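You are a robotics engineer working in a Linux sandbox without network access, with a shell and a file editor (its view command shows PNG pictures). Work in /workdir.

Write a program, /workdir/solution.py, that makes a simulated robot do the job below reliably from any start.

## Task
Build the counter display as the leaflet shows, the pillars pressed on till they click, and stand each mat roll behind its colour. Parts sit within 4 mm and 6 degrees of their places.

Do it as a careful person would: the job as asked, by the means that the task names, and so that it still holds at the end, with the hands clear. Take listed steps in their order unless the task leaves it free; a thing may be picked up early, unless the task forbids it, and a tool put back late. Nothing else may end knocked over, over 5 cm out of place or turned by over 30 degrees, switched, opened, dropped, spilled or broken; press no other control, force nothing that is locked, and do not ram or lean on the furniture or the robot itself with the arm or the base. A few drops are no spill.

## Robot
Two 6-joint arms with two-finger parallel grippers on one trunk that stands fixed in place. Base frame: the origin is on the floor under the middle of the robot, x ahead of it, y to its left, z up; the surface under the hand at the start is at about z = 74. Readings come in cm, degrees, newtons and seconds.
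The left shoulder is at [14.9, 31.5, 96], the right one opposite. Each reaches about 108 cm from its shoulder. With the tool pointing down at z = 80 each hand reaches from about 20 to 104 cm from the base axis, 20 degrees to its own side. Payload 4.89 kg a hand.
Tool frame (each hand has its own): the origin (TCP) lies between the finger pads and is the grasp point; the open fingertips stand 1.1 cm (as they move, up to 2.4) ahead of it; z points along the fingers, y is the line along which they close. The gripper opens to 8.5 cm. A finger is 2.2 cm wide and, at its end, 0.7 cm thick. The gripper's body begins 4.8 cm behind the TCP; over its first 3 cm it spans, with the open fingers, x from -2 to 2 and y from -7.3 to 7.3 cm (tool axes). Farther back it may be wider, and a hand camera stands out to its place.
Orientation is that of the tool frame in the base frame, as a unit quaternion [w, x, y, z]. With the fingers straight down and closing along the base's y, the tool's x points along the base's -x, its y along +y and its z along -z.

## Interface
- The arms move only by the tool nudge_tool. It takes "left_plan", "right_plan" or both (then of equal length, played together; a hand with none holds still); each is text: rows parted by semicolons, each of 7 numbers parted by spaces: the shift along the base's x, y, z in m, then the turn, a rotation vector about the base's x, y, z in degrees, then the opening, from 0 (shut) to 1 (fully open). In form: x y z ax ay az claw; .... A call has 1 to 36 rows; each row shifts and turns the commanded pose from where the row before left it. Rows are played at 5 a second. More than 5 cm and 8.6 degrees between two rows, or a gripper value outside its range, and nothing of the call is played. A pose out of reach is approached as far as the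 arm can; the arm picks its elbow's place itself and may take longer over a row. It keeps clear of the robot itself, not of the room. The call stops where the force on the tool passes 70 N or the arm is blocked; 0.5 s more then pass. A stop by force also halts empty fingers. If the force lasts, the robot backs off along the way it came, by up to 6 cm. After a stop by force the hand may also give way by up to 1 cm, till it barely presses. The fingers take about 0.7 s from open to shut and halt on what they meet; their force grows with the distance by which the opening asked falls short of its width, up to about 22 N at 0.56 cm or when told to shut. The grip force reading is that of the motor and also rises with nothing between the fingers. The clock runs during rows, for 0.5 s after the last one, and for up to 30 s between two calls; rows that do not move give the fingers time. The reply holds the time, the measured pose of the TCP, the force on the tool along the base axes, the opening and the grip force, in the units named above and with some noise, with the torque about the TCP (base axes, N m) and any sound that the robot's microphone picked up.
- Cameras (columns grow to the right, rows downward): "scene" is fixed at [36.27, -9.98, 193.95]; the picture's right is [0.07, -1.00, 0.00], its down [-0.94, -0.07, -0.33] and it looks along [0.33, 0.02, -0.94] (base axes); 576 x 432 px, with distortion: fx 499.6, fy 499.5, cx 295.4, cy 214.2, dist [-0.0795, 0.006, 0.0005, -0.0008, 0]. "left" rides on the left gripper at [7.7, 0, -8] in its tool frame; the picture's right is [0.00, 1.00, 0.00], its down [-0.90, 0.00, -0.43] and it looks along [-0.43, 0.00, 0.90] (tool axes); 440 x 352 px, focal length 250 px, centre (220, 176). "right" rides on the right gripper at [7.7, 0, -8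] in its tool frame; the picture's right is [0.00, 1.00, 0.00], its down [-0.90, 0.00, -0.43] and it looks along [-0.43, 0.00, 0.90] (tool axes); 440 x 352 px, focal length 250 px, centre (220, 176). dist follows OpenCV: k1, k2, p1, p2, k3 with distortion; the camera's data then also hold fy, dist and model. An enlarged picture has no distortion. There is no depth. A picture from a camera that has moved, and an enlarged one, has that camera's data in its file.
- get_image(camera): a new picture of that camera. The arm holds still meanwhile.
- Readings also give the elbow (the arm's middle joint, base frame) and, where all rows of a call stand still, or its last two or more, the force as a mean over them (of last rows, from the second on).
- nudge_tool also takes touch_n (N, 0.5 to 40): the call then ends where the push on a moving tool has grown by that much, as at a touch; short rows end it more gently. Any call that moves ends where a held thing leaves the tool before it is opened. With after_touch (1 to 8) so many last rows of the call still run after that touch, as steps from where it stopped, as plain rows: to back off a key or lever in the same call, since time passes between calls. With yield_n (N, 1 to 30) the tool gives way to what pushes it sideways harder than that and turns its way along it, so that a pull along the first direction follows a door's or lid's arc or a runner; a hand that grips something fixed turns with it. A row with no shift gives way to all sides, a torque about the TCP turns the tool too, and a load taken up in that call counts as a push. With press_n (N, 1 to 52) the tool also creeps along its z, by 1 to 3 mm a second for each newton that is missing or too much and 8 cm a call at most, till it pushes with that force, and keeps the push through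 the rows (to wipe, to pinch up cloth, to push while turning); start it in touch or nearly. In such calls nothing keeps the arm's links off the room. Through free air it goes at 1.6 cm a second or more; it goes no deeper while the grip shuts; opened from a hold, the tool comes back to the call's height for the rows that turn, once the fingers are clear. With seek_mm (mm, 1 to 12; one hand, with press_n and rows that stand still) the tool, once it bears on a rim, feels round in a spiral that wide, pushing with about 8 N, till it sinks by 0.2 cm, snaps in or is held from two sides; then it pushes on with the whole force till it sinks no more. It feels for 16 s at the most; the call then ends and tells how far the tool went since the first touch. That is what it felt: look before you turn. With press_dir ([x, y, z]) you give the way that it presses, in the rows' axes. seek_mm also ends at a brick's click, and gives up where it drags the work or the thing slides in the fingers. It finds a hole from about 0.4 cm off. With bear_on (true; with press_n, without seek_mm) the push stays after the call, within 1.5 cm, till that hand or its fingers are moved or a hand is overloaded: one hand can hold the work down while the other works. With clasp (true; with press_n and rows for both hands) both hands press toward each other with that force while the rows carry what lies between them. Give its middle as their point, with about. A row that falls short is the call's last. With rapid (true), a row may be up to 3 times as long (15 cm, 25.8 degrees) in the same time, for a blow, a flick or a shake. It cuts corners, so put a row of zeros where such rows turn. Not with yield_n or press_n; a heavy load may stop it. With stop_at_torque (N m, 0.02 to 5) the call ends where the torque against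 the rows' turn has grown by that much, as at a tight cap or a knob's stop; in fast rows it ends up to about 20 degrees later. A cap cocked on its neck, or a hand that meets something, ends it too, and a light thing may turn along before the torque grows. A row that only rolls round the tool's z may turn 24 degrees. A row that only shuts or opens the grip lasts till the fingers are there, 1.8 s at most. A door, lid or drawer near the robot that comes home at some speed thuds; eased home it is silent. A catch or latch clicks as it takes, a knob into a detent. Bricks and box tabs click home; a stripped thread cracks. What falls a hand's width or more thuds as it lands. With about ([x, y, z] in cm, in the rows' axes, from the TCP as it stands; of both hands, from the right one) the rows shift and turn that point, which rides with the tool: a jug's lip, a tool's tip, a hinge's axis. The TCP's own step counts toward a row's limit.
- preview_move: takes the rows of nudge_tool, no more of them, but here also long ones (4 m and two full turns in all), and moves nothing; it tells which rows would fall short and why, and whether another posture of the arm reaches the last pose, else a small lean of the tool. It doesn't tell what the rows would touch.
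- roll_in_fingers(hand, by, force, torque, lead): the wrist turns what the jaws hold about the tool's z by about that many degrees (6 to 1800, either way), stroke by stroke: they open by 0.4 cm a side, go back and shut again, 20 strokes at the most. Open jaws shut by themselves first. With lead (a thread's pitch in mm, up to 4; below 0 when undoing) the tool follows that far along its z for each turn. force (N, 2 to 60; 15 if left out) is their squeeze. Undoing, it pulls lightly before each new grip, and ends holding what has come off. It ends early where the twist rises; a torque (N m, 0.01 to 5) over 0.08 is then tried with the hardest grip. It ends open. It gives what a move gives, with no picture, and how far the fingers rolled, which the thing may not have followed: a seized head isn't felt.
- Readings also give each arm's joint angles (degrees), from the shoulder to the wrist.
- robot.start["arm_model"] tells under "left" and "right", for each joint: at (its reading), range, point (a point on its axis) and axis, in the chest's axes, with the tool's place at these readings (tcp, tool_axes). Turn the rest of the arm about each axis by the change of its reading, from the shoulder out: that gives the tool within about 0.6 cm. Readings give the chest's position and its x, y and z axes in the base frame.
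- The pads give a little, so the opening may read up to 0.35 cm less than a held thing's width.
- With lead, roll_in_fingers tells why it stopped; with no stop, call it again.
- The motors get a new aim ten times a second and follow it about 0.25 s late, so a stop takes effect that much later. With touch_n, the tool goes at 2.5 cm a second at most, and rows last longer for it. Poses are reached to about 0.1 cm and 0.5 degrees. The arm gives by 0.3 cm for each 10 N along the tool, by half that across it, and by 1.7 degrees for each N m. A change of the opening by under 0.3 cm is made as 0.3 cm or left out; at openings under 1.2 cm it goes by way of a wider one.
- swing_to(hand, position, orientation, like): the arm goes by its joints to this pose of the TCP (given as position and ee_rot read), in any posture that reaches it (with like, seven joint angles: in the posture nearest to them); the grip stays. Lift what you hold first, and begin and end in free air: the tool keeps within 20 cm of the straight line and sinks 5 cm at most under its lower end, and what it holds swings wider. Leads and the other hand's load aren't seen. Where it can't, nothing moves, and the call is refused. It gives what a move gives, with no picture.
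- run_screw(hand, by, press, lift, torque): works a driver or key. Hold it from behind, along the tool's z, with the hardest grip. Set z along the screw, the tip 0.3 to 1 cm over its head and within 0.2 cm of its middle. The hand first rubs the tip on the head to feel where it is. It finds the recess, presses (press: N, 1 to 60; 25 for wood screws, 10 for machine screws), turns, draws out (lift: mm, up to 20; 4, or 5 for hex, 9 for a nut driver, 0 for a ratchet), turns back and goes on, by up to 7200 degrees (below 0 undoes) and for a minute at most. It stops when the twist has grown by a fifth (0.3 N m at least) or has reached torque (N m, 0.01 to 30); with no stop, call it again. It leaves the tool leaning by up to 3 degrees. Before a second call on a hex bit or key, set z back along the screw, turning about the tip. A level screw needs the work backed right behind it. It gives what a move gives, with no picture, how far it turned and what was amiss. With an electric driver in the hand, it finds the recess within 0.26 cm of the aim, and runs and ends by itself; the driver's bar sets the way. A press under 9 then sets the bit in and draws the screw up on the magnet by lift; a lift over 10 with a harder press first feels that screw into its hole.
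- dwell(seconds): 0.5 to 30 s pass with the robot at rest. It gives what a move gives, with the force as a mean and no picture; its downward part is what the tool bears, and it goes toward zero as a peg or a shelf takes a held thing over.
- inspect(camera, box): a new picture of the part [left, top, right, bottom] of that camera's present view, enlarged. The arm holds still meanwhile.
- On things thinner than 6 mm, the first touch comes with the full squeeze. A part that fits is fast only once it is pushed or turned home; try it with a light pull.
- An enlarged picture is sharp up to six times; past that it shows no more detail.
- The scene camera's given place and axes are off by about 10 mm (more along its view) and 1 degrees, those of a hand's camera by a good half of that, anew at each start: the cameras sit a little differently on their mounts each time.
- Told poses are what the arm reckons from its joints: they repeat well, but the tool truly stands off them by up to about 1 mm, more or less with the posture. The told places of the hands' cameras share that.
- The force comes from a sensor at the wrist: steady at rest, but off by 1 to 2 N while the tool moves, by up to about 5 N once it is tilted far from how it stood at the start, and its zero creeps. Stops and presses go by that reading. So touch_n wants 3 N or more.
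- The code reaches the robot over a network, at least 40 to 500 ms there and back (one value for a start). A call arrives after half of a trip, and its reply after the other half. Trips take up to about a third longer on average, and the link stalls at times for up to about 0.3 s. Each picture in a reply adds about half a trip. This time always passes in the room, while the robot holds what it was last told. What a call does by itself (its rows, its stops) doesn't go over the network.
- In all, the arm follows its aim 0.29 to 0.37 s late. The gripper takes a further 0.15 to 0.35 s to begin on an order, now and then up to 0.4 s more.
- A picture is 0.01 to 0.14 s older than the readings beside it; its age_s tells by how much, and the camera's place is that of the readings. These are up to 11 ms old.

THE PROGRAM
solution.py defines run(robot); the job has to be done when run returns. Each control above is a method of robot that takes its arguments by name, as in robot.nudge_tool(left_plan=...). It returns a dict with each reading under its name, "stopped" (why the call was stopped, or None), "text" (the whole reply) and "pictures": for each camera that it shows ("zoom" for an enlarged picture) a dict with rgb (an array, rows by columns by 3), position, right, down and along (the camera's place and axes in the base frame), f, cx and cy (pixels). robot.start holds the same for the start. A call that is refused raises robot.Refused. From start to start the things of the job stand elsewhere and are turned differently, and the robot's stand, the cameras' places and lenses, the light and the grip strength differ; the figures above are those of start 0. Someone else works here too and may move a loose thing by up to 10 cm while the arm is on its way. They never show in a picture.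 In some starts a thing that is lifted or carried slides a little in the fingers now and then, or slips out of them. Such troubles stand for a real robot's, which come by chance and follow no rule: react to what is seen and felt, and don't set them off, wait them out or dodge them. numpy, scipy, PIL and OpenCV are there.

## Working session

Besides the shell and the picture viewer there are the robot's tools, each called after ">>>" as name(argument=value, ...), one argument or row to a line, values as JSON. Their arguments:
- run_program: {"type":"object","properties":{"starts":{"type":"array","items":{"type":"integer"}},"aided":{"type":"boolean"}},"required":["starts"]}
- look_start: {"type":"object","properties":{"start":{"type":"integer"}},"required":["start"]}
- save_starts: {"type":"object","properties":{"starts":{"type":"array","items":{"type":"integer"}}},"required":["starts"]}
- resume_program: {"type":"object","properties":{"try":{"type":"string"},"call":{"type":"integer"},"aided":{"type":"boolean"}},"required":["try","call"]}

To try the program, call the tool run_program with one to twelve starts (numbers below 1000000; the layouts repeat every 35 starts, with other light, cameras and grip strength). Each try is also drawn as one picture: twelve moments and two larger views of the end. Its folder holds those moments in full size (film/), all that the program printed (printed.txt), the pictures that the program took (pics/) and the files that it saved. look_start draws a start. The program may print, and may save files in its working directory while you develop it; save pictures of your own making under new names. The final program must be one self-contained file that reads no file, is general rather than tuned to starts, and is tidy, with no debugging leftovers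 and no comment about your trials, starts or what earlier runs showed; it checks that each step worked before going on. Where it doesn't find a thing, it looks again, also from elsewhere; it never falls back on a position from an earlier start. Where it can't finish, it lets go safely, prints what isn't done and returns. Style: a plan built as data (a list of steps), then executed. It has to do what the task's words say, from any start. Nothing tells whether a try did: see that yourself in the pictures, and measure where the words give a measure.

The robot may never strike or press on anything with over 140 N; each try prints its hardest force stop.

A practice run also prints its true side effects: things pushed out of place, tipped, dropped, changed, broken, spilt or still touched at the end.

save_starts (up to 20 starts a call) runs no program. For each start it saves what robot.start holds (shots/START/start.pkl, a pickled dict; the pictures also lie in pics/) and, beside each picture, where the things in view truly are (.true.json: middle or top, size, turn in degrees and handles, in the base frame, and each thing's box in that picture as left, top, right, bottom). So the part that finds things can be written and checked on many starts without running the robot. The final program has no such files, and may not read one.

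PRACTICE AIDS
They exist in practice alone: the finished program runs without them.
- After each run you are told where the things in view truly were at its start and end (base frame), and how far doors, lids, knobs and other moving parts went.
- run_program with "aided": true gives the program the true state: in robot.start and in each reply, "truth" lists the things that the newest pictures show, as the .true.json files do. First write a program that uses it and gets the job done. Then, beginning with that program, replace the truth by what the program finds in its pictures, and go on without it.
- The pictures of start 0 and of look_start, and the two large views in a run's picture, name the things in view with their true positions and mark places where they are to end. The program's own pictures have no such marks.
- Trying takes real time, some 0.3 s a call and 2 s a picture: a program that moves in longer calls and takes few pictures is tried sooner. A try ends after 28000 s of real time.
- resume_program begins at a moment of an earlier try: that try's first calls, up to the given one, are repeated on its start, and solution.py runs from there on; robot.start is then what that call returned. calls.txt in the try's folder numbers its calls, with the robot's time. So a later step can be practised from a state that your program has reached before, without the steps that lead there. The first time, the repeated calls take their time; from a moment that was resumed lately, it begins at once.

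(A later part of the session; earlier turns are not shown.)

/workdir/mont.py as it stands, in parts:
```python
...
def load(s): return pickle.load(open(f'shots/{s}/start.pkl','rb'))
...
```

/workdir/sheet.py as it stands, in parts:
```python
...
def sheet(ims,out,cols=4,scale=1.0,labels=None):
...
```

```bash
cd /workdir && ls -la && ls src runs && cat src/p1_geometry.py
```

```text
total 112
drwxr-xr-x  8 agent agent 4096 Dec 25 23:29 .
drwxr-xr-x 22 root  root  4096 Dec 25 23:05 ..
-rw-r--r--  1 agent agent 1219 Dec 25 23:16 cal0.py
-rw-r--r--  1 agent agent 1707 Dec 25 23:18 cal1.py
-rw-r--r--  1 agent agent 1104 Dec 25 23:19 cal2.py
-rw-r--r--  1 agent agent  818 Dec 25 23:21 cal3.py
-rw-r--r--  1 agent agent  724 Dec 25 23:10 e1.py
-rw-r--r--  1 agent agent 1328 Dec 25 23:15 e2.py
-rw-r--r--  1 agent agent 1545 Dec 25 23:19 e3.py
-rw-r--r--  1 agent agent 2218 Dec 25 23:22 e4.py
-rw-r--r--  1 agent agent 1108 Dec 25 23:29 e5.py
-rw-r--r--  1 agent agent 3221 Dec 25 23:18 fit0.py
-rw-r--r--  1 agent agent 4911 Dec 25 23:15 lib0.py
-rwxr-xr-x  1 agent agent   41 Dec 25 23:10 mk.sh
-rw-r--r--  1 agent agent  447 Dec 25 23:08 mont.py
drwxr-xr-x  2 agent agent 4096 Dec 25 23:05 pics
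drwxr-xr-x 19 agent agent 4096 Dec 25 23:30 runs
-rw-r--r--  1 agent agent  968 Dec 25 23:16 sheet.py
drwxr-xr-x 27 agent agent 4096 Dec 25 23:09 shots
-rw-r--r--  1 agent agent 6019 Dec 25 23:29 solution.py
drwxr-xr-x  2 agent agent 4096 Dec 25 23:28 src
drwxr-xr-x  3 agent agent 4096 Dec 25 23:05 start0
-rw-r--r--  1 agent agent  928 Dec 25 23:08 tab.py
-rw-r--r--  1 agent agent  325 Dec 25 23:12 truth.py
drwxr-xr-x  2 agent agent 4096 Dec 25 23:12 v
-rw-r--r--  1 agent agent  312 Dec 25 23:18 x0.npy
runs:
002_start14
004_start0
005_start0
006_start21
007_start8
008_start1
008_start10
008_start11
008_start14
008_start17
008_start18
008_start2
008_start22
008_start3
008_start5
008_start6
008_start9

src:
p1_geometry.py
"""Builds the counter display: pillars, deck, mat rolls, header card.

Lengths are in cm, angles in degrees, poses are 4 x 4 matrices in the base frame.
"""
from dataclasses import dataclass

import cv2
import numpy as np
from scipy.optimize import least_squares
from scipy.spatial.transform import Rotation


class Trouble(Exception):
    """Something did not go as planned; the step looks again and tries anew."""


# ---------------------------------------------------------------- poses

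def shift(x=0.0, y=0.0, z=0.0):
    pose = np.eye(4)
    pose[:3, 3] = x, y, z
    return pose


def turn(x=0.0, y=0.0, z=0.0):
    pose = np.eye(4)
    pose[:3, :3] = cv2.Rodrigues(np.radians([float(x), float(y), float(z)]))[0]
    return pose


def offset(six):
    return shift(*six[:3]) @ turn(*six[3:])


def apply(pose, points):
    return np.asarray(points, float) @ pose[:3, :3].T + pose[:3, 3]


def placed(pose, position):
    pose = pose.copy()
    pose[:3, 3] = position
    return pose


def turn_between(a, b):
    return Rotation.from_matrix(b[:3, :3] @ a[:3, :3].T).as_rotvec(degrees=True)


def distance(a, b):
    return np.linalg.norm(a[:3, 3] - b[:3, 3])


def yaw_of(pose):
    return np.degrees(np.arctan2(pose[1, 0], pose[0, 0]))


def straight(a, b, step=2.0, sweep=6.0):
    """The poses after a, up to b, on the straight way."""
    way, angle = b[:3, 3] - a[:3, 3], turn_between(a, b)
    count = int(max(1, np.ceil(np.linalg.norm(way) / step), np.ceil(np.linalg.norm(angle) / sweep)))
    return [placed(turn(*angle * k / count) @ a, a[:3, 3] + way * k / count)
            for k in range(1, count + 1)]


inv = np.linalg.inv
UP = np.array([0.0, 0.0, 1.0])
DOWN = turn(y=180)


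def pointing(heading, tilt, roll=0.0):
    """The tool with its fingers down, leaning by tilt towards heading."""
    return turn(z=heading) @ turn(y=-tilt) @ DOWN @ turn(z=roll)


# ---------------------------------------------------------------- the robot's shape

SHOULDER = np.array([6.0, -42.0, 96.0])
UPPER_ARM, FOREARM, WRIST_SIDE, WRIST_LINK, HAND_LENGTH = 42.5, 39.2, 13.4, 10.0, 24.2
JOINT_LOW = np.array([-150.0, -80.0, 9.0, -60.0, 14.0, -171.0])
JOINT_HIGH = np.array([150.0, 108.0, 155.0, 265.0, 166.0, 171.0])
MIRROR = {"right": np.eye(4), "left": np.diag([1.0, -1.0, 1.0, 1.0])}
FULL_GAP = 8.5
CAMERA = shift(7.7, 0, -8) @ turn(y=-25.47) @ turn(z=90)


def solve_arm(side, tools):
    """Joint angles (NaN where out of reach) and the elbow and wrist points for tool poses."""
    mirror = MIRROR[side]
    tools = mirror @ np.reshape(tools, (-1, 4, 4)) @ mirror
    x, z = tools[:, :3, 0], tools[:, :3, 2]
    wrist = tools[:, :3, 3] - HAND_LENGTH * z - SHOULDER
    radius = np.hypot(wrist[:, 0], wrist[:, 1])
    heading = np.arctan2(wrist[:, 1], wrist[:, 0]) - np.arcsin(np.minimum(WRIST_SIDE / radius, 1))
    ahead = np.column_stack([np.cos(heading), np.sin(heading), 0 * heading])
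    inward = np.cross(UP, ahead)
    pitch = np.arctan2((z * ahead).sum(1), -z[:, 2])
    link = np.cos(pitch)[:, None] * ahead + np.sin(pitch)[:, None] * UP
    knuckle = wrist - WRIST_LINK * link
    out, up = (knuckle * ahead).sum(1), knuckle[:, 2]
    cosine = (out ** 2 + up ** 2 - UPPER_ARM ** 2 - FOREARM ** 2) / (2 * UPPER_ARM * FOREARM)
    bend = np.arccos(np.clip(cosine, -1, 1))
    lift = np.arctan2(out, up) - np.arctan2(FOREARM * np.sin(bend), UPPER_ARM + FOREARM * np.cos(bend))
    swing = np.arccos(np.clip((z * inward).sum(1), -1, 1))
    roll = np.arctan2(-(np.cross(link, x) * z).sum(1), -(link * x).sum(1))
    joints = np.degrees(np.column_stack([heading, lift, bend, pitch + lift + bend, swing, roll]))
    joints[((joints < JOINT_LOW) | (joints > JOINT_HIGH)).any(1)] = np.nan
    elbow = UPPER_ARM * (np.sin(lift)[:, None] * ahead + np.cos(lift)[:, None] * UP)
    points = np.stack([elbow, knuckle - WRIST_SIDE * inward, knuckle, wrist], 1) + SHOULDER
    return joints, points @ mirror[:3, :3]


def tool_at(side, joints):
    heading, lift, bend, wrist, swing, roll = joints
    tool = (shift(*SHOULDER) @ turn(z=heading) @ turn(y=lift) @ shift(z=UPPER_ARM)
            @ turn(y=bend) @ shift(0, WRIST_SIDE, FOREARM) @ turn(y=-wrist) @ shift(WRIST_LINK)
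            @ turn(x=90 - swing) @ DOWN @ turn(z=roll) @ shift(z=HAND_LENGTH))
    return MIRROR[side] @ tool @ MIRROR[side]


def reachable(side, tools):
    return np.isfinite(solve_arm(side, tools)[0][:, 0])


def fingertip(gap):
    """How far the fingertips stand ahead of the TCP."""
    return np.sqrt(5.72 ** 2 - (gap / 2 - 0.6) ** 2) - 3.29


def hand_balls(gap):
    """The hand as balls (x, y, z, radius) in the tool frame."""
    tip, pad = fingertip(gap), gap / 2
    finger = [(x, pad + y, tip, 0.0) for x in (-1.1, 0, 1.1) for y in (0, 0.7)]
    finger += [(x, pad + 0.65, tip - back, 0.65) for x in (-0.5, 0.5) for back in (1.0, 1.9, 2.8, 3.7)]
    joint = np.array([pad + 2.1, tip - 4.9])
    elbow = np.array([5.3 + 0.15 * gap, -6.2 - 0.25 * gap])
    links = [(pad + 1.0, tip - 4.5), joint, (2 * joint + elbow) / 3, (joint + 2 * elbow) / 3, elbow]
    finger += [(x, y, z, 1.0) for x in (-0.9, 0.9) for y, z in links]
    finger += [(0, 1.2, -6.7, 1.9), (0, 2.6, -8.8, 1.9), (-4.2, 0.7, -9.3, 1.5)]
    body = [(2.7 * np.cos(a), 2.7 * np.sin(a), -11.3, 1.3) for a in np.arange(8) * np.pi / 4]
    body += [(0, 0, z, 4.1) for z in (-14.0, -17.0, -20.5, -24.0, -26.5)]
    body += [(8.1, 0, -9.9, 2.1), (5.2, 0, -11.4, 1.0)]
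    finger = np.array(finger, float)
    return np.vstack([finger, finger * [1, -1, 1, 1], body])


def arm_balls(side, tools, carried):
    """Centres (one set for each pose) and radii of the balls that cover arm, hand and load."""
    tools = np.reshape(tools, (-1, 4, 4))
    elbow, first, second, third = solve_arm(side, tools)[1].transpose(1, 0, 2)
    links = [elbow + (first - elbow) * k for k in np.linspace(0.2, 1.0, 8)]
    links += [first + (second - first) * k for k in (-0.15, 0.35, 0.7, 1.0)]
    links += [second + (third - second) * k for k in (-0.25, 0.5)]
    hand = carried[:, :3] @ tools[:, :3, :3].transpose(0, 2, 1) + tools[:, None, :3, 3]
    return (np.concatenate([hand, np.stack(links, 1)], 1),
            np.r_[carried[:, 3], np.full(len(links), 4.8)])
```

```bash
cd /workdir && cat lib0.py && cat e5.py && cat mk.sh && cat sheet.py && cat truth.py && cat fit0.py && cat cal1.py
```

```text
import numpy as np, cv2, pickle
from scipy.spatial.transform import Rotation as Rot

def R_of(q): return Rot.from_quat([q[1],q[2],q[3],q[0]]).as_matrix()
def q_of(R):
    x,y,z,w=Rot.from_matrix(R).as_quat(); return [w,x,y,z]
DOWN=np.array([[-1,0,0],[0,1,0],[0,0,-1.]])
def rz(a): return Rot.from_euler('z',a,degrees=True).as_matrix()
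def ry(a): return Rot.from_euler('y',a,degrees=True).as_matrix()
def rx(a): return Rot.from_euler('x',a,degrees=True).as_matrix()
M=np.diag([1,-1,1.])
K=np.array([0,0,1.])
def ik(side,p,R):
    p=np.array(p,float)
    if side=='left': p=M@p; R=M@R@M
    z=R[:,2]; w=p-24.2*z-np.array([6,-42,96.])
    rho=np.hypot(w[0],w[1]); h=np.arctan2(w[1],w[0])-np.arcsin(13.4/rho)
    f=np.array([np.cos(h),np.sin(h),0]); l=np.array([-np.sin(h),np.cos(h),0])
    d=-np.arcsin(z@l); t=np.arctan2(z@f,-z[2]); a=np.cos(t)*f+np.sin(t)*K
    w2=w-10*a; r,zz=w2@f,w2[2]; D=np.hypot(r,zz)
    c=(D*D-42.5**2-39.2**2)/(2*42.5*39.2)
    if c>1: return None
    q4=np.arccos(c); q2=np.arctan2(r,zz)-np.arctan2(39.2*np.sin(q4),42.5+39.2*c)
    q7=np.arctan2(np.cross(-a,R[:,0])@z,-a@R[:,0])
    return np.degrees([h,q2,0,q4,t+q2+q4,np.pi/2+d,q7])
def fk(side,q):
    h,q2,_,q4,q5,q6,q7=np.radians(q)
    f=np.array([np.cos(h),np.sin(h),0]); l=np.array([-np.sin(h),np.cos(h),0])
    E=np.array([6,-42,96.])+0.7*l+42.5*(np.sin(q2)*f+np.cos(q2)*K)
    W1=E+39.2*(np.sin(q2+q4)*f+np.cos(q2+q4)*K); t=q5-q2-q4
    a=np.cos(t)*f+np.sin(t)*K; W3=W1+12.7*l+10*a; d=q6-np.pi/2
    z=(np.sin(t)*f-np.cos(t)*K)*np.cos(d)-l*np.sin(d)
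    x=-a*np.cos(q7)+np.cross(z,-a)*np.sin(q7)
    p=W3+24.2*z; R=np.column_stack([x,np.cross(z,x),z])
    if side=='left': p=M@p; R=M@R@M
    return p,R
CAMR=np.array([[0,1,0],[-0.9028,0,-0.4300],[-0.4300,0,0.9028]]).T
CAMP=np.array([7.7,0,-8.])
def tool_dir(az,tilt,roll=0):
    """fingers lean by tilt towards azimuth az; roll 0: camera on the near side"""
    return rz(az)@ry(-tilt)@DOWN@rz(roll)
def view(target,dist,R):
    c=np.array(target,float)-dist*(R@CAMR[:,2])
    return c-R@CAMP,R
class Arm:
    def __init__(s,robot,side):
        s.r=robot; s.side=side; s.last=robot.start; s.open=1.0
    @property
    def p(s): return np.array(s.last[s.side+'_position'],float)
    @property
    def R(s): return R_of(s.last[s.side+'_ee_rot'])
    @property
    def q(s): return np.array(s.last[s.side+'_joint angles'],float)
    def rows(s,p,R,op=None,step=4.0,astep=8.0,n=1):
        op=s.open if op is None else op
        d=np.array(p,float)-s.p; rv=Rot.from_matrix(R@s.R.T).as_rotvec(degrees=True)
        n=int(max(n,np.ceil(np.linalg.norm(d)/step),np.ceil(np.linalg.norm(rv)/astep)))
        return [list(d/n/100)+list(rv/n)+[op]]*n
    def play(s,rows,**k):
        for i in range(0,len(rows),36):
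            t='; '.join(' '.join(f'{v:.5f}' for v in r) for r in rows[i:i+36])
            s.last=s.r.nudge_tool(**{s.side+'_plan':t},**k)
            if s.last['stopped']: print('STOP',s.last['stopped']); break
        s.open=rows[-1][6]
        return s.last
    def go(s,p,R=None,op=None,step=4.0,n=1,**k):
        return s.play(s.rows(p,s.R if R is None else R,op,step,n=n),**k)
    def joint(s,p,R):
        q1=ik(s.side,p,R)
        if q1 is None or abs(q1[6])>174: print('no ik',p,q1); return None
        q0=ik(s.side,s.p,s.R)
        for n in range(1,200):
            P=[fk(s.side,q0+(q1-q0)*i/n) for i in range(n+1)]
            rows=[list((b[0]-a[0])/100)+list(Rot.from_matrix(b[1]@a[1].T).as_rotvec(degrees=True))+[s.open] for a,b in zip(P,P[1:])]
            A=np.array(rows)
            if np.linalg.norm(A[:,:3],axis=1).max()<0.045 and np.linalg.norm(A[:,3:6],axis=1).max()<8.2: break
        s.play(rows+[[0]*6+[s.open]])
        print(s.side,'err',np.round(s.p-p,2),np.round(Rot.from_matrix(s.R@R.T).as_rotvec(degrees=True),2),'dq',np.round(s.q-q1,1))
        return s.last
SHOTS=[]
def shot(robot,arm,tag,target=None,size=None,cam=None):
    cam=cam or arm.side
    if target is None: pic=robot.get_image(camera=cam)['pictures'][cam]
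    else:
        if cam=='scene':
            c=robot.start['pictures']['scene']; C=c['position']; RC=np.column_stack([c['right'],c['down'],c['along']]); f,cx,cy,W,H=c['f'],c['cx'],c['cy'],576,432
        else:
            C=arm.p+arm.R@CAMP; RC=arm.R@CAMR; f,cx,cy,W,H=250.5,220,176,440,352
        v=RC.T@(np.array(target)-C); u=f*v[:2]/v[2]+[cx,cy]; w=min(max(size*f/v[2],W/6),W); h=w*H/W
        l=np.clip(u[0]-w/2,0,W-w); t=np.clip(u[1]-h/2,0,H-h)
        pic=robot.inspect(camera=cam,box=[int(l),int(t),int(l+w),int(t+h)])['pictures']['zoom']
    pic=dict(pic); pic.update(tag=tag,side=cam,p=arm.p,R=arm.R,q=arm.q,gap=arm.last[arm.side+'_finger_gap'])
    SHOTS.append(pic); pickle.dump(SHOTS,open('shots.pkl','wb'))
    return pic
def T(robot,name):
    return [t for t in robot.start['truth'] if t['name']==name]
def loc(t,x,y,z):
    return np.array([*t['centre'][:2],74.])+rz(t['yaw'])@np.array([x,y,z])
def P(x,y,z,h,t): return np.array([x,y,z],float),tool_dir(h,t)
def run(robot):
    R=Arm(robot,'right'); L=Arm(robot,'left')
    b=T(robot,'display base')[0]
    truth={}
    def sh(A,tag,*a):
        r=robot.get_image(camera=A.side); pic=dict(r['pictures'][A.side]); pic.update(tag=tag,side=A.side,p=A.p,R=A.R,q=A.q,gap=A.last[A.side+'_finger_gap'],truth=r['truth']); SHOTS.append(pic)
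    L.joint([45,55,110],DOWN)
    for A,m in ((R,-1),(L,1)):
        for v in (P(60,25*m,113,0,5),P(77,38*m,111,-90*m,0),P(75,8*m,110,90*m,0)):
            A.joint(*v); sh(A,'survey')
        c=loc(b,0,0,2); ax=np.array([6,42*m]); h=np.degrees(np.arctan2(*(c[:2]-ax)[::-1]))
        for hh,t,roll,d in ((h,22,85,34),(h,18,0,36),(h,22,-85,34),(h,28,-150,34)):
            p,Rr=view(c,d,tool_dir(hh,t,roll)); p=p+4*Rr[:,0]*-1
            if ik(A.side,p,Rr) is None or p[2]<93: print('skip',p); continue
            A.joint(A.p+[0,0,0],A.R) if 0 else None
            if A.joint(p,Rr): sh(A,'cal')
        A.joint([55,30*m,112],DOWN)
        if m<0: A.joint([45,55*m,110],DOWN)
    pickle.dump(SHOTS,open('shots.pkl','wb'))
#!/bin/bash
cat lib0.py $1 > solution.py
import pickle,cv2,numpy as np,sys
def sheet(ims,out,cols=4,scale=1.0,labels=None):
    H=max(i.shape[0] for i in ims);W=max(i.shape[1] for i in ims)
    o=[]
    for k,i in enumerate(ims):
        c=np.zeros((H,W,3),np.uint8); c[:i.shape[0],:i.shape[1]]=i[:,:,::-1] if i.ndim==3 else i[:,:,None]
        if scale!=1: c=cv2.resize(c,None,fx=scale,fy=scale,interpolation=cv2.INTER_CUBIC if scale>1 else cv2.INTER_AREA)
        cv2.putText(c,str(labels[k] if labels else k),(4,16),0,0.55,(0,255,255),1); o.append(c)
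    while len(o)%cols: o.append(np.zeros_like(o[0]))
    cv2.imwrite(out,np.vstack([np.hstack(o[i:i+cols]) for i in range(0,len(o),cols)]))
if __name__=='__main__':
    S=pickle.load(open(sys.argv[1],'rb')); a,b=int(sys.argv[2]),int(sys.argv[3])
    idx=list(range(a,min(b,len(S))))
    sheet([S[i]['rgb'] for i in idx],'v/a.png',int(sys.argv[4]) if len(sys.argv)>4 else 4,float(sys.argv[5]) if len(sys.argv)>5 else 1,[f"{i} {S[i]['tag']}" for i in idx])
import json,pickle,numpy as np
def things(s):
    th={}
    for c in ['scene','left','right']:
        for t in json.load(open(f'/workdir/shots/{s}/pics/000_{c}.true.json'))['things']:
            th[(t['name'],tuple(t['centre']))]=t
    out={}
    for t in th.values(): out.setdefault(t['name'],[]).append(t)
    return out
from lib0 import *
from scipy.optimize import least_squares
from scipy.ndimage import map_coordinates
from sheet import sheet
np.set_printoptions(precision=3,suppress=True,linewidth=150)
def cam(s,x):
    RC=np.column_stack([s['right'],s['down'],s['along']]); u,_,v=np.linalg.svd(RC); RC=u@v
    return s['position']+RC@x[:3], RC@Rot.from_rotvec(x[3:6],degrees=True).as_matrix()
def proj(s,x,P):
    C,RC=cam(s,x); v=(np.asarray(P,float)-C)@RC
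    return s['f']*v[...,:2]/v[...,2:]+[s['cx']-.5,s['cy']-.5]
def Wd(pose,P): return np.asarray(P,float)@rz(pose[2]).T+[pose[0],pose[1],74+(pose[3] if len(pose)>3 else 0)]
def box(x0,x1,y0,y1,z0,z1): return np.array([[x,y,z] for x in(x0,x1) for y in(y0,y1) for z in(z0,z1)],float)
def ring(x,y,z,r,n=24):
    a=np.arange(n)*2*np.pi/n; return np.column_stack([x+r*np.cos(a),y+r*np.sin(a),np.full(n,z)])
def inside(hull,U,m=0):
    return np.array([cv2.pointPolygonTest(hull,(float(u[0]),float(u[1])),True)>-m for u in U],bool)
def outline(pr,solids,holes):
    """returns recipe: (kind,index,i,j,t), normals"""
    out=[];N=[];U=[]
    H=[cv2.convexHull(pr(s).astype(np.float32)) for s in solids]
    for k,s in enumerate(solids):
        u=pr(s); idx=cv2.convexHull(u.astype(np.float32),returnPoints=False)[:,0]; c=u.mean(0)
        for i,j in zip(idx,np.roll(idx,-1)):
            d=u[j]-u[i]; L=np.linalg.norm(d); n=np.array([d[1],-d[0]])/L; n*=np.sign(n@(u[i]-c))
            m=int(min(L/7,60))
            for t in (np.arange(m)+.5)/max(m,1):
                p=s[i]*(1-t)+s[j]*t; q=pr(p)
                if any(inside(H[o],[q],2)[0] for o in range(len(solids)) if o!=k): continue
                out.append((0,k,i,j,t));N.append(n);U.append(q)
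    for k,(a,b) in enumerate(holes):
        for w,(r,o) in enumerate(((a,b),(b,a))):
            u=pr(r); ho=cv2.convexHull(pr(o).astype(np.float32)); d=np.roll(u,-1,0)-np.roll(u,1,0)
            for i in range(len(r)):
                if not inside(ho,[u[i]],0.3)[0] or any(inside(h,[u[i]],2)[0] for h in H[1:]): continue
                n=np.array([d[i,1],-d[i,0]]); n/=np.linalg.norm(n); n*=np.sign(n@(u.mean(0)-u[i]))
                out.append((1,k,w,i,0));N.append(n);U.append(u[i])
    return out,np.array(N),np.array(U)
def pts(rec,solids,holes):
    return np.array([solids[k][i]*(1-t)+solids[k][j]*t if kind==0 else holes[k][i][j] for kind,k,i,j,t in rec])
def measure(rgb,U,N,w):
    im=cv2.GaussianBlur(rgb.astype(np.float32),(0,0),0.7)
    s=np.arange(-w-2,w+2.01,0.5); T=N[:,::-1]*[1,-1]
    X=U[:,None,None,:]+s[None,:,None,None]*N[:,None,None,:]+np.array([-1,0,1.])[None,None,:,None]*T[:,None,None,:]
    pr=np.stack([map_coordinates(im[...,c],[X[...,1],X[...,0]],order=1,cval=np.nan).mean(2) for c in range(3)],-1)
    ok=np.isfinite(pr).all((1,2)); pr=np.nan_to_num(pr)
    f=pr[...,2]-pr[...,0]
    g=f[:,8:]-f[:,:-8]; k=g.argmax(1); a=np.arange(len(U)); ok&=(g[a,k]>20)&(f[a,k+8]>30)
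    k=k+4
    m=np.zeros(f.shape); m[:,1:-1]=np.linalg.norm(pr[:,2:]-pr[:,:-2],axis=2)
    mm=np.where(abs(np.arange(len(s))[None]-k[:,None])<=2,m,0); k=mm.argmax(1).clip(1,len(s)-2)
    den=m[a,k-1]-2*m[a,k]+m[a,k+1]; off=np.clip(0.5*(m[a,k-1]-m[a,k+1])/np.minimum(den,-1e-6),-1,1)
    return U+N*(s[k]+off*0.5)[:,None],ok
from fit0 import *
S=pickle.load(open('runs/005_start0/shots.pkl','rb'))
names=['th','hr','px','hy0','hy1','cr','cx','cy','bh']
def deck(g):
    th,hr,px,hy0,hy1,cr,cx,cy,bh=g
    so=[box(-12,12,-7.5,7.5,0,th),box(-9.2,9.2,5,6.6,th,2.6)]
    ho=[(ring(x*px,y,0,hr),ring(x*px,y,th-.15,hr)) for x in(-1,0,1) for y in(hy0,hy1)]+[(ring(x*cx,y*cy,0.0,cr,12),ring(x*cx,y*cy,th-.15,cr,12)) for x in(-1,1) for y in(-1,1)]
    return so,ho
def base(g): return [box(-12,12,-7.5,7.5,0,g[-1])],[]
x=np.r_[np.zeros(6),87,-38.2,133,0,83.1,-6.9,144,0, .6,1.8,5.6,-4,1.6,.55,10.4,5.9,2]
x[1]=0.5
for it,w in enumerate((16,10,8,5,3,3,2)):
    ob=[]
    for i in (range(13) if it>2 else (0,3,4,5,8,9,10)):
        s=S[i]; d=i<8; sl=slice(6,10) if d else slice(10,14); mdl=deck if d else base
        so,ho=mdl(x[14:]); 
        if it<2: ho=[]
        rec,N,U=outline(lambda P:proj(s,x,Wd(x[sl],P)),so,ho)
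        V,ok=measure(s['rgb'],U,N,w*(2 if s['f']>600 else 1)); ob.append((i,sl,mdl,[r for r,o in zip(rec,ok) if o],N[ok],V[ok]))
    def res(x,split=False):
        r=[((proj(S[i],x,Wd(x[sl],pts(rec,*mdl(x[14:]))))-V)*N).sum(1)*412/S[i]['f'] for i,sl,mdl,rec,N,V in ob]
        return r if split else np.concatenate(r+[(x[14:]-x0[14:])*(100 if it<2 else .1)])
    x0=x.copy()
    x=least_squares(res,x,loss='soft_l1',f_scale=0.3).x
    print(x[:6],x[6:10],x[10:14],dict(zip(names,np.round(x[14:],3).tolist())),[round(float(np.median(abs(r))),2) for r in res(x,True)])
ims=[]
for i,sl,mdl,rec,N,V in ob:
    im=S[i]['rgb'].copy()
    for u in proj(S[i],x,Wd(x[sl],pts(rec,*mdl(x[14:])))): cv2.circle(im,(int(round(u[0])),int(round(u[1]))),1,(255,0,0),-1)
    ims.append(im)
sheet(ims[:12],'v/a.png'); np.save('x0.npy',x)
```

```bash
cd /workdir && python3 - <<'E'
import pickle
from sheet import sheet
ims=[];lab=[]
for s in (1,2,3):
    S=pickle.load(open(f'runs/008_start{s}/shots.pkl','rb'))
    for i,p in enumerate(S):
        if p['tag']=='survey': ims.append(p['rgb']); lab.append(f'{s}:{i} {p["side"]}')
sheet(ims[:12],'v/a.png',3,1,lab)
S=pickle.load(open(f'runs/008_start1/shots.pkl','rb'))
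print([ (p['tag'],p['side']) for p in S])
seen={}
for p in S:
    for t in p['truth']: seen[(t['name'],tuple(t['centre']))]=t
for t in seen.values(): print(t)
E
```

```text
[('survey', 'right'), ('survey', 'right'), ('survey', 'right'), ('cal', 'right'), ('cal', 'right'), ('cal', 'right'), ('cal', 'right'), ('survey', 'left'), ('survey', 'left'), ('survey', 'left'), ('cal', 'left'), ('cal', 'left'), ('cal', 'left'), ('cal', 'left')]
{'name': 'display base', 'centre': [85.3, -6.6, 75.5], 'size': [24.0, 15.0, 3.0], 'yaw': -83.0, 'tilt': 0, 'foot_top_z': [74.0, 77.0]}
{'name': 'mat roll', 'centre': [86.0, 19.9, 82.1], 'size': [3.2, 3.2, 15.0], 'yaw': 76.0, 'tilt': 0, 'foot_top_z': [74.6, 89.6]}
{'name': 'mat roll', 'centre': [82.1, 12.7, 82.1], 'size': [3.2, 3.2, 15.0], 'yaw': 126.0, 'tilt': 0, 'foot_top_z': [74.6, 89.6]}
{'name': 'header card', 'centre': [102.0, 22.4, 83.1], 'size': [17.0, 0.4, 15.0], 'yaw': -93.0, 'tilt': 0, 'foot_top_z': [75.6, 90.6]}
{'name': 'mat roll', 'centre': [78.8, 23.9, 82.1], 'size': [3.2, 3.2, 15.0], 'yaw': -74.0, 'tilt': 0, 'foot_top_z': [74.6, 89.6]}
{'name': 'mat roll', 'centre': [87.6, 14.3, 82.1], 'size': [3.2, 3.2, 15.0], 'yaw': 176.0, 'tilt': 0, 'foot_top_z': [74.6, 89.6]}
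{'name': 'hole deck', 'centre': [88.1, -35.9, 75.3], 'size': [24.0, 15.0, 2.6], 'yaw': 19.0, 'tilt': 0, 'foot_top_z': [74.0, 76.6]}
{'name': 'mat roll', 'centre': [84.4, 25.5, 82.1], 'size': [3.2, 3.2, 15.0], 'yaw': -24.0, 'tilt': 0, 'foot_top_z': [74.6, 89.6]}
{'name': 'mat roll', 'centre': [80.5, 18.3, 82.1], 'size': [3.2, 3.2, 15.0], 'yaw': 26.0, 'tilt': 0, 'foot_top_z': [74.6, 89.6]}
{'name': 'pillar', 'centre': [68.6, -20.8, 75.0], 'size': [2.0, 2.0, 7.1], 'yaw': -139.0, 'tilt': 90, 'foot_top_z': [74.0, 76.0]}
{'name': 'pillar', 'centre': [66.2, -28.1, 77.5], 'size': [2.0, 2.0, 7.1], 'yaw': -81.0, 'tilt': 0, 'foot_top_z': [74.0, 81.1]}
{'name': 'pillar', 'centre': [70.2, -30.1, 77.5], 'size': [2.0, 2.0, 7.1], 'yaw': -71.0, 'tilt': 0, 'foot_top_z': [74.0, 81.1]}
{'name': 'pillar', 'centre': [68.9, -40.1, 77.5], 'size': [2.0, 2.0, 7.1], 'yaw': -72.0, 'tilt': 0, 'foot_top_z': [74.0, 81.1]}
{'name': 'roll holder', 'centre': [83.2, 19.1, 75.6], 'size': [19.0, 12.8, 3.2], 'yaw': -74.0, 'tilt': 0, 'foot_top_z': [74.0, 77.2]}
{'name': 'leaflet', 'centre': [115.8, -15.6, 87.3], 'size': [42.0, 19.3, 26.5], 'yaw': -82.0, 'tilt': 0, 'foot_top_z': [74.0, 100.5]}
{'name': 'card holder', 'centre': [102.0, 22.4, 75.7], 'size': [20.0, 7.0, 3.4], 'yaw': -93.0, 'tilt': 0, 'foot_top_z': [74.0, 77.4]}
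```

View /workdir/v/a.png

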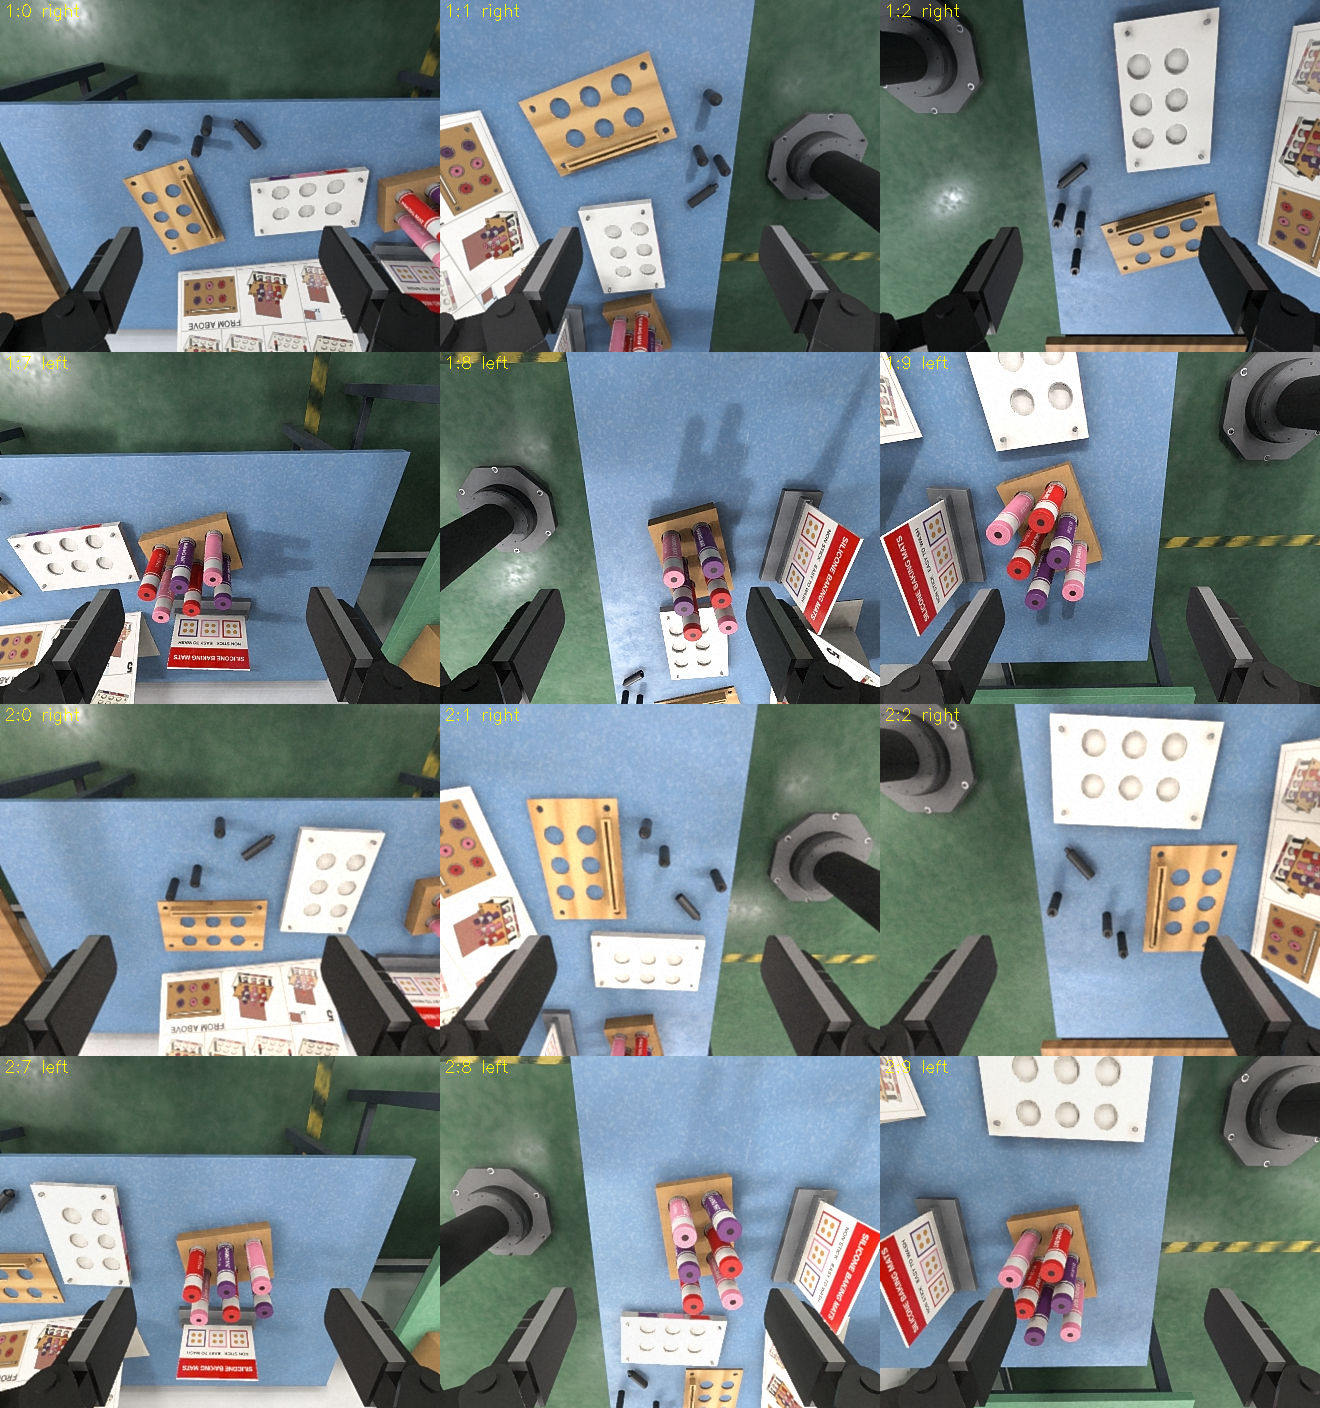

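```bash
cd /workdir && python3 - <<'E'
import pickle
from sheet import sheet
ims=[];lab=[]
for s in (3,5,6,9,10,11,14,17,18,22):
    S=pickle.load(open(f'runs/008_start{s}/shots.pkl','rb'))
    for i in (0,7): ims.append(S[i]['rgb']); lab.append(f'{s}:{i}')
sheet(ims,'v/a.png',4,0.9,lab)
for s in (1,2,3,5,6,9,10,11,14,17,18,22):
    S=pickle.load(open(f'runs/008_start{s}/shots.pkl','rb'))
    seen={}
    for p in S:
        for t in p['truth']: seen[(t['name'],tuple(t['centre']))]=t
    print(s,[(t['name'][:8],t['centre'][:2],t['yaw']) for t in seen.values() if t['name'] in('leaflet','display base','card holder','roll holder')], set(t['name'] for t in seen.values())-{'leaflet','display base','card holder','roll holder','pillar','mat roll','hole deck','header card'})
E
```

```text
1 [('display ', [85.3, -6.6], -83.0), ('roll hol', [83.2, 19.1], -74.0), ('leaflet', [115.8, -15.6], -82.0), ('card hol', [102.0, 22.4], -93.0)] set()
2 [('display ', [79.9, -3.4], 177.0), ('roll hol', [83.7, 26.0], -80.0), ('leaflet', [114.7, -18.6], -82.0), ('card hol', [104.3, 24.0], -92.0)] set()
3 [('display ', [82.8, -5.4], 42.0), ('roll hol', [72.7, 26.0], -108.0), ('leaflet', [113.5, -14.7], -89.0), ('card hol', [99.6, 22.1], -114.0)] set()
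5 [('display ', [82.7, 4.9], 132.0), ('leaflet', [110.0, -0.3], -91.0), ('roll hol', [78.2, 36.8], -79.0), ('card hol', [99.1, 34.1], -110.0)] set()
6 [('display ', [77.9, -10.8], -168.0), ('roll hol', [75.4, 12.2], -115.0), ('leaflet', [111.0, -23.1], -101.0), ('card hol', [93.6, 23.4], -101.0)] set()
9 [('display ', [91.1, 15.3], -2.0), ('roll hol', [87.0, 41.6], -79.0), ('card hol', [103.1, 37.5], -91.0), ('leaflet', [120.3, -3.3], -84.0)] set()
10 [('display ', [85.3, -6.1], 5.0), ('leaflet', [113.8, -2.0], -99.0), ('roll hol', [74.8, 27.8], -76.0), ('card hol', [92.9, 32.9], -119.0)] set()
11 [('display ', [86.7, -0.5], 1.0), ('roll hol', [79.3, 23.7], -89.0), ('leaflet', [121.1, -0.1], -87.0), ('card hol', [102.0, 29.6], -103.0)] set()
14 [('display ', [88.9, -9.0], -18.0), ('roll hol', [78.3, 20.5], -69.0), ('card hol', [96.9, 13.7], -84.0), ('leaflet', [120.0, -12.6], -77.0)] set()
17 [('display ', [82.0, 0.0], -90.0), ('roll hol', [83.1, 27.4], -72.0), ('leaflet', [116.2, -12.6], -104.0), ('card hol', [106.9, 27.5], -84.0)] set()
18 [('display ', [87.5, -4.7], 84.0), ('roll hol', [80.7, 24.7], -120.0), ('card hol', [104.0, 26.7], -84.0)] set()
22 [('display ', [80.7, 3.2], 79.0), ('leaflet', [110.2, -11.9], -94.0), ('roll hol', [67.7, 29.1], -86.0), ('card hol', [98.0, 34.7], -63.0)] set()
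```

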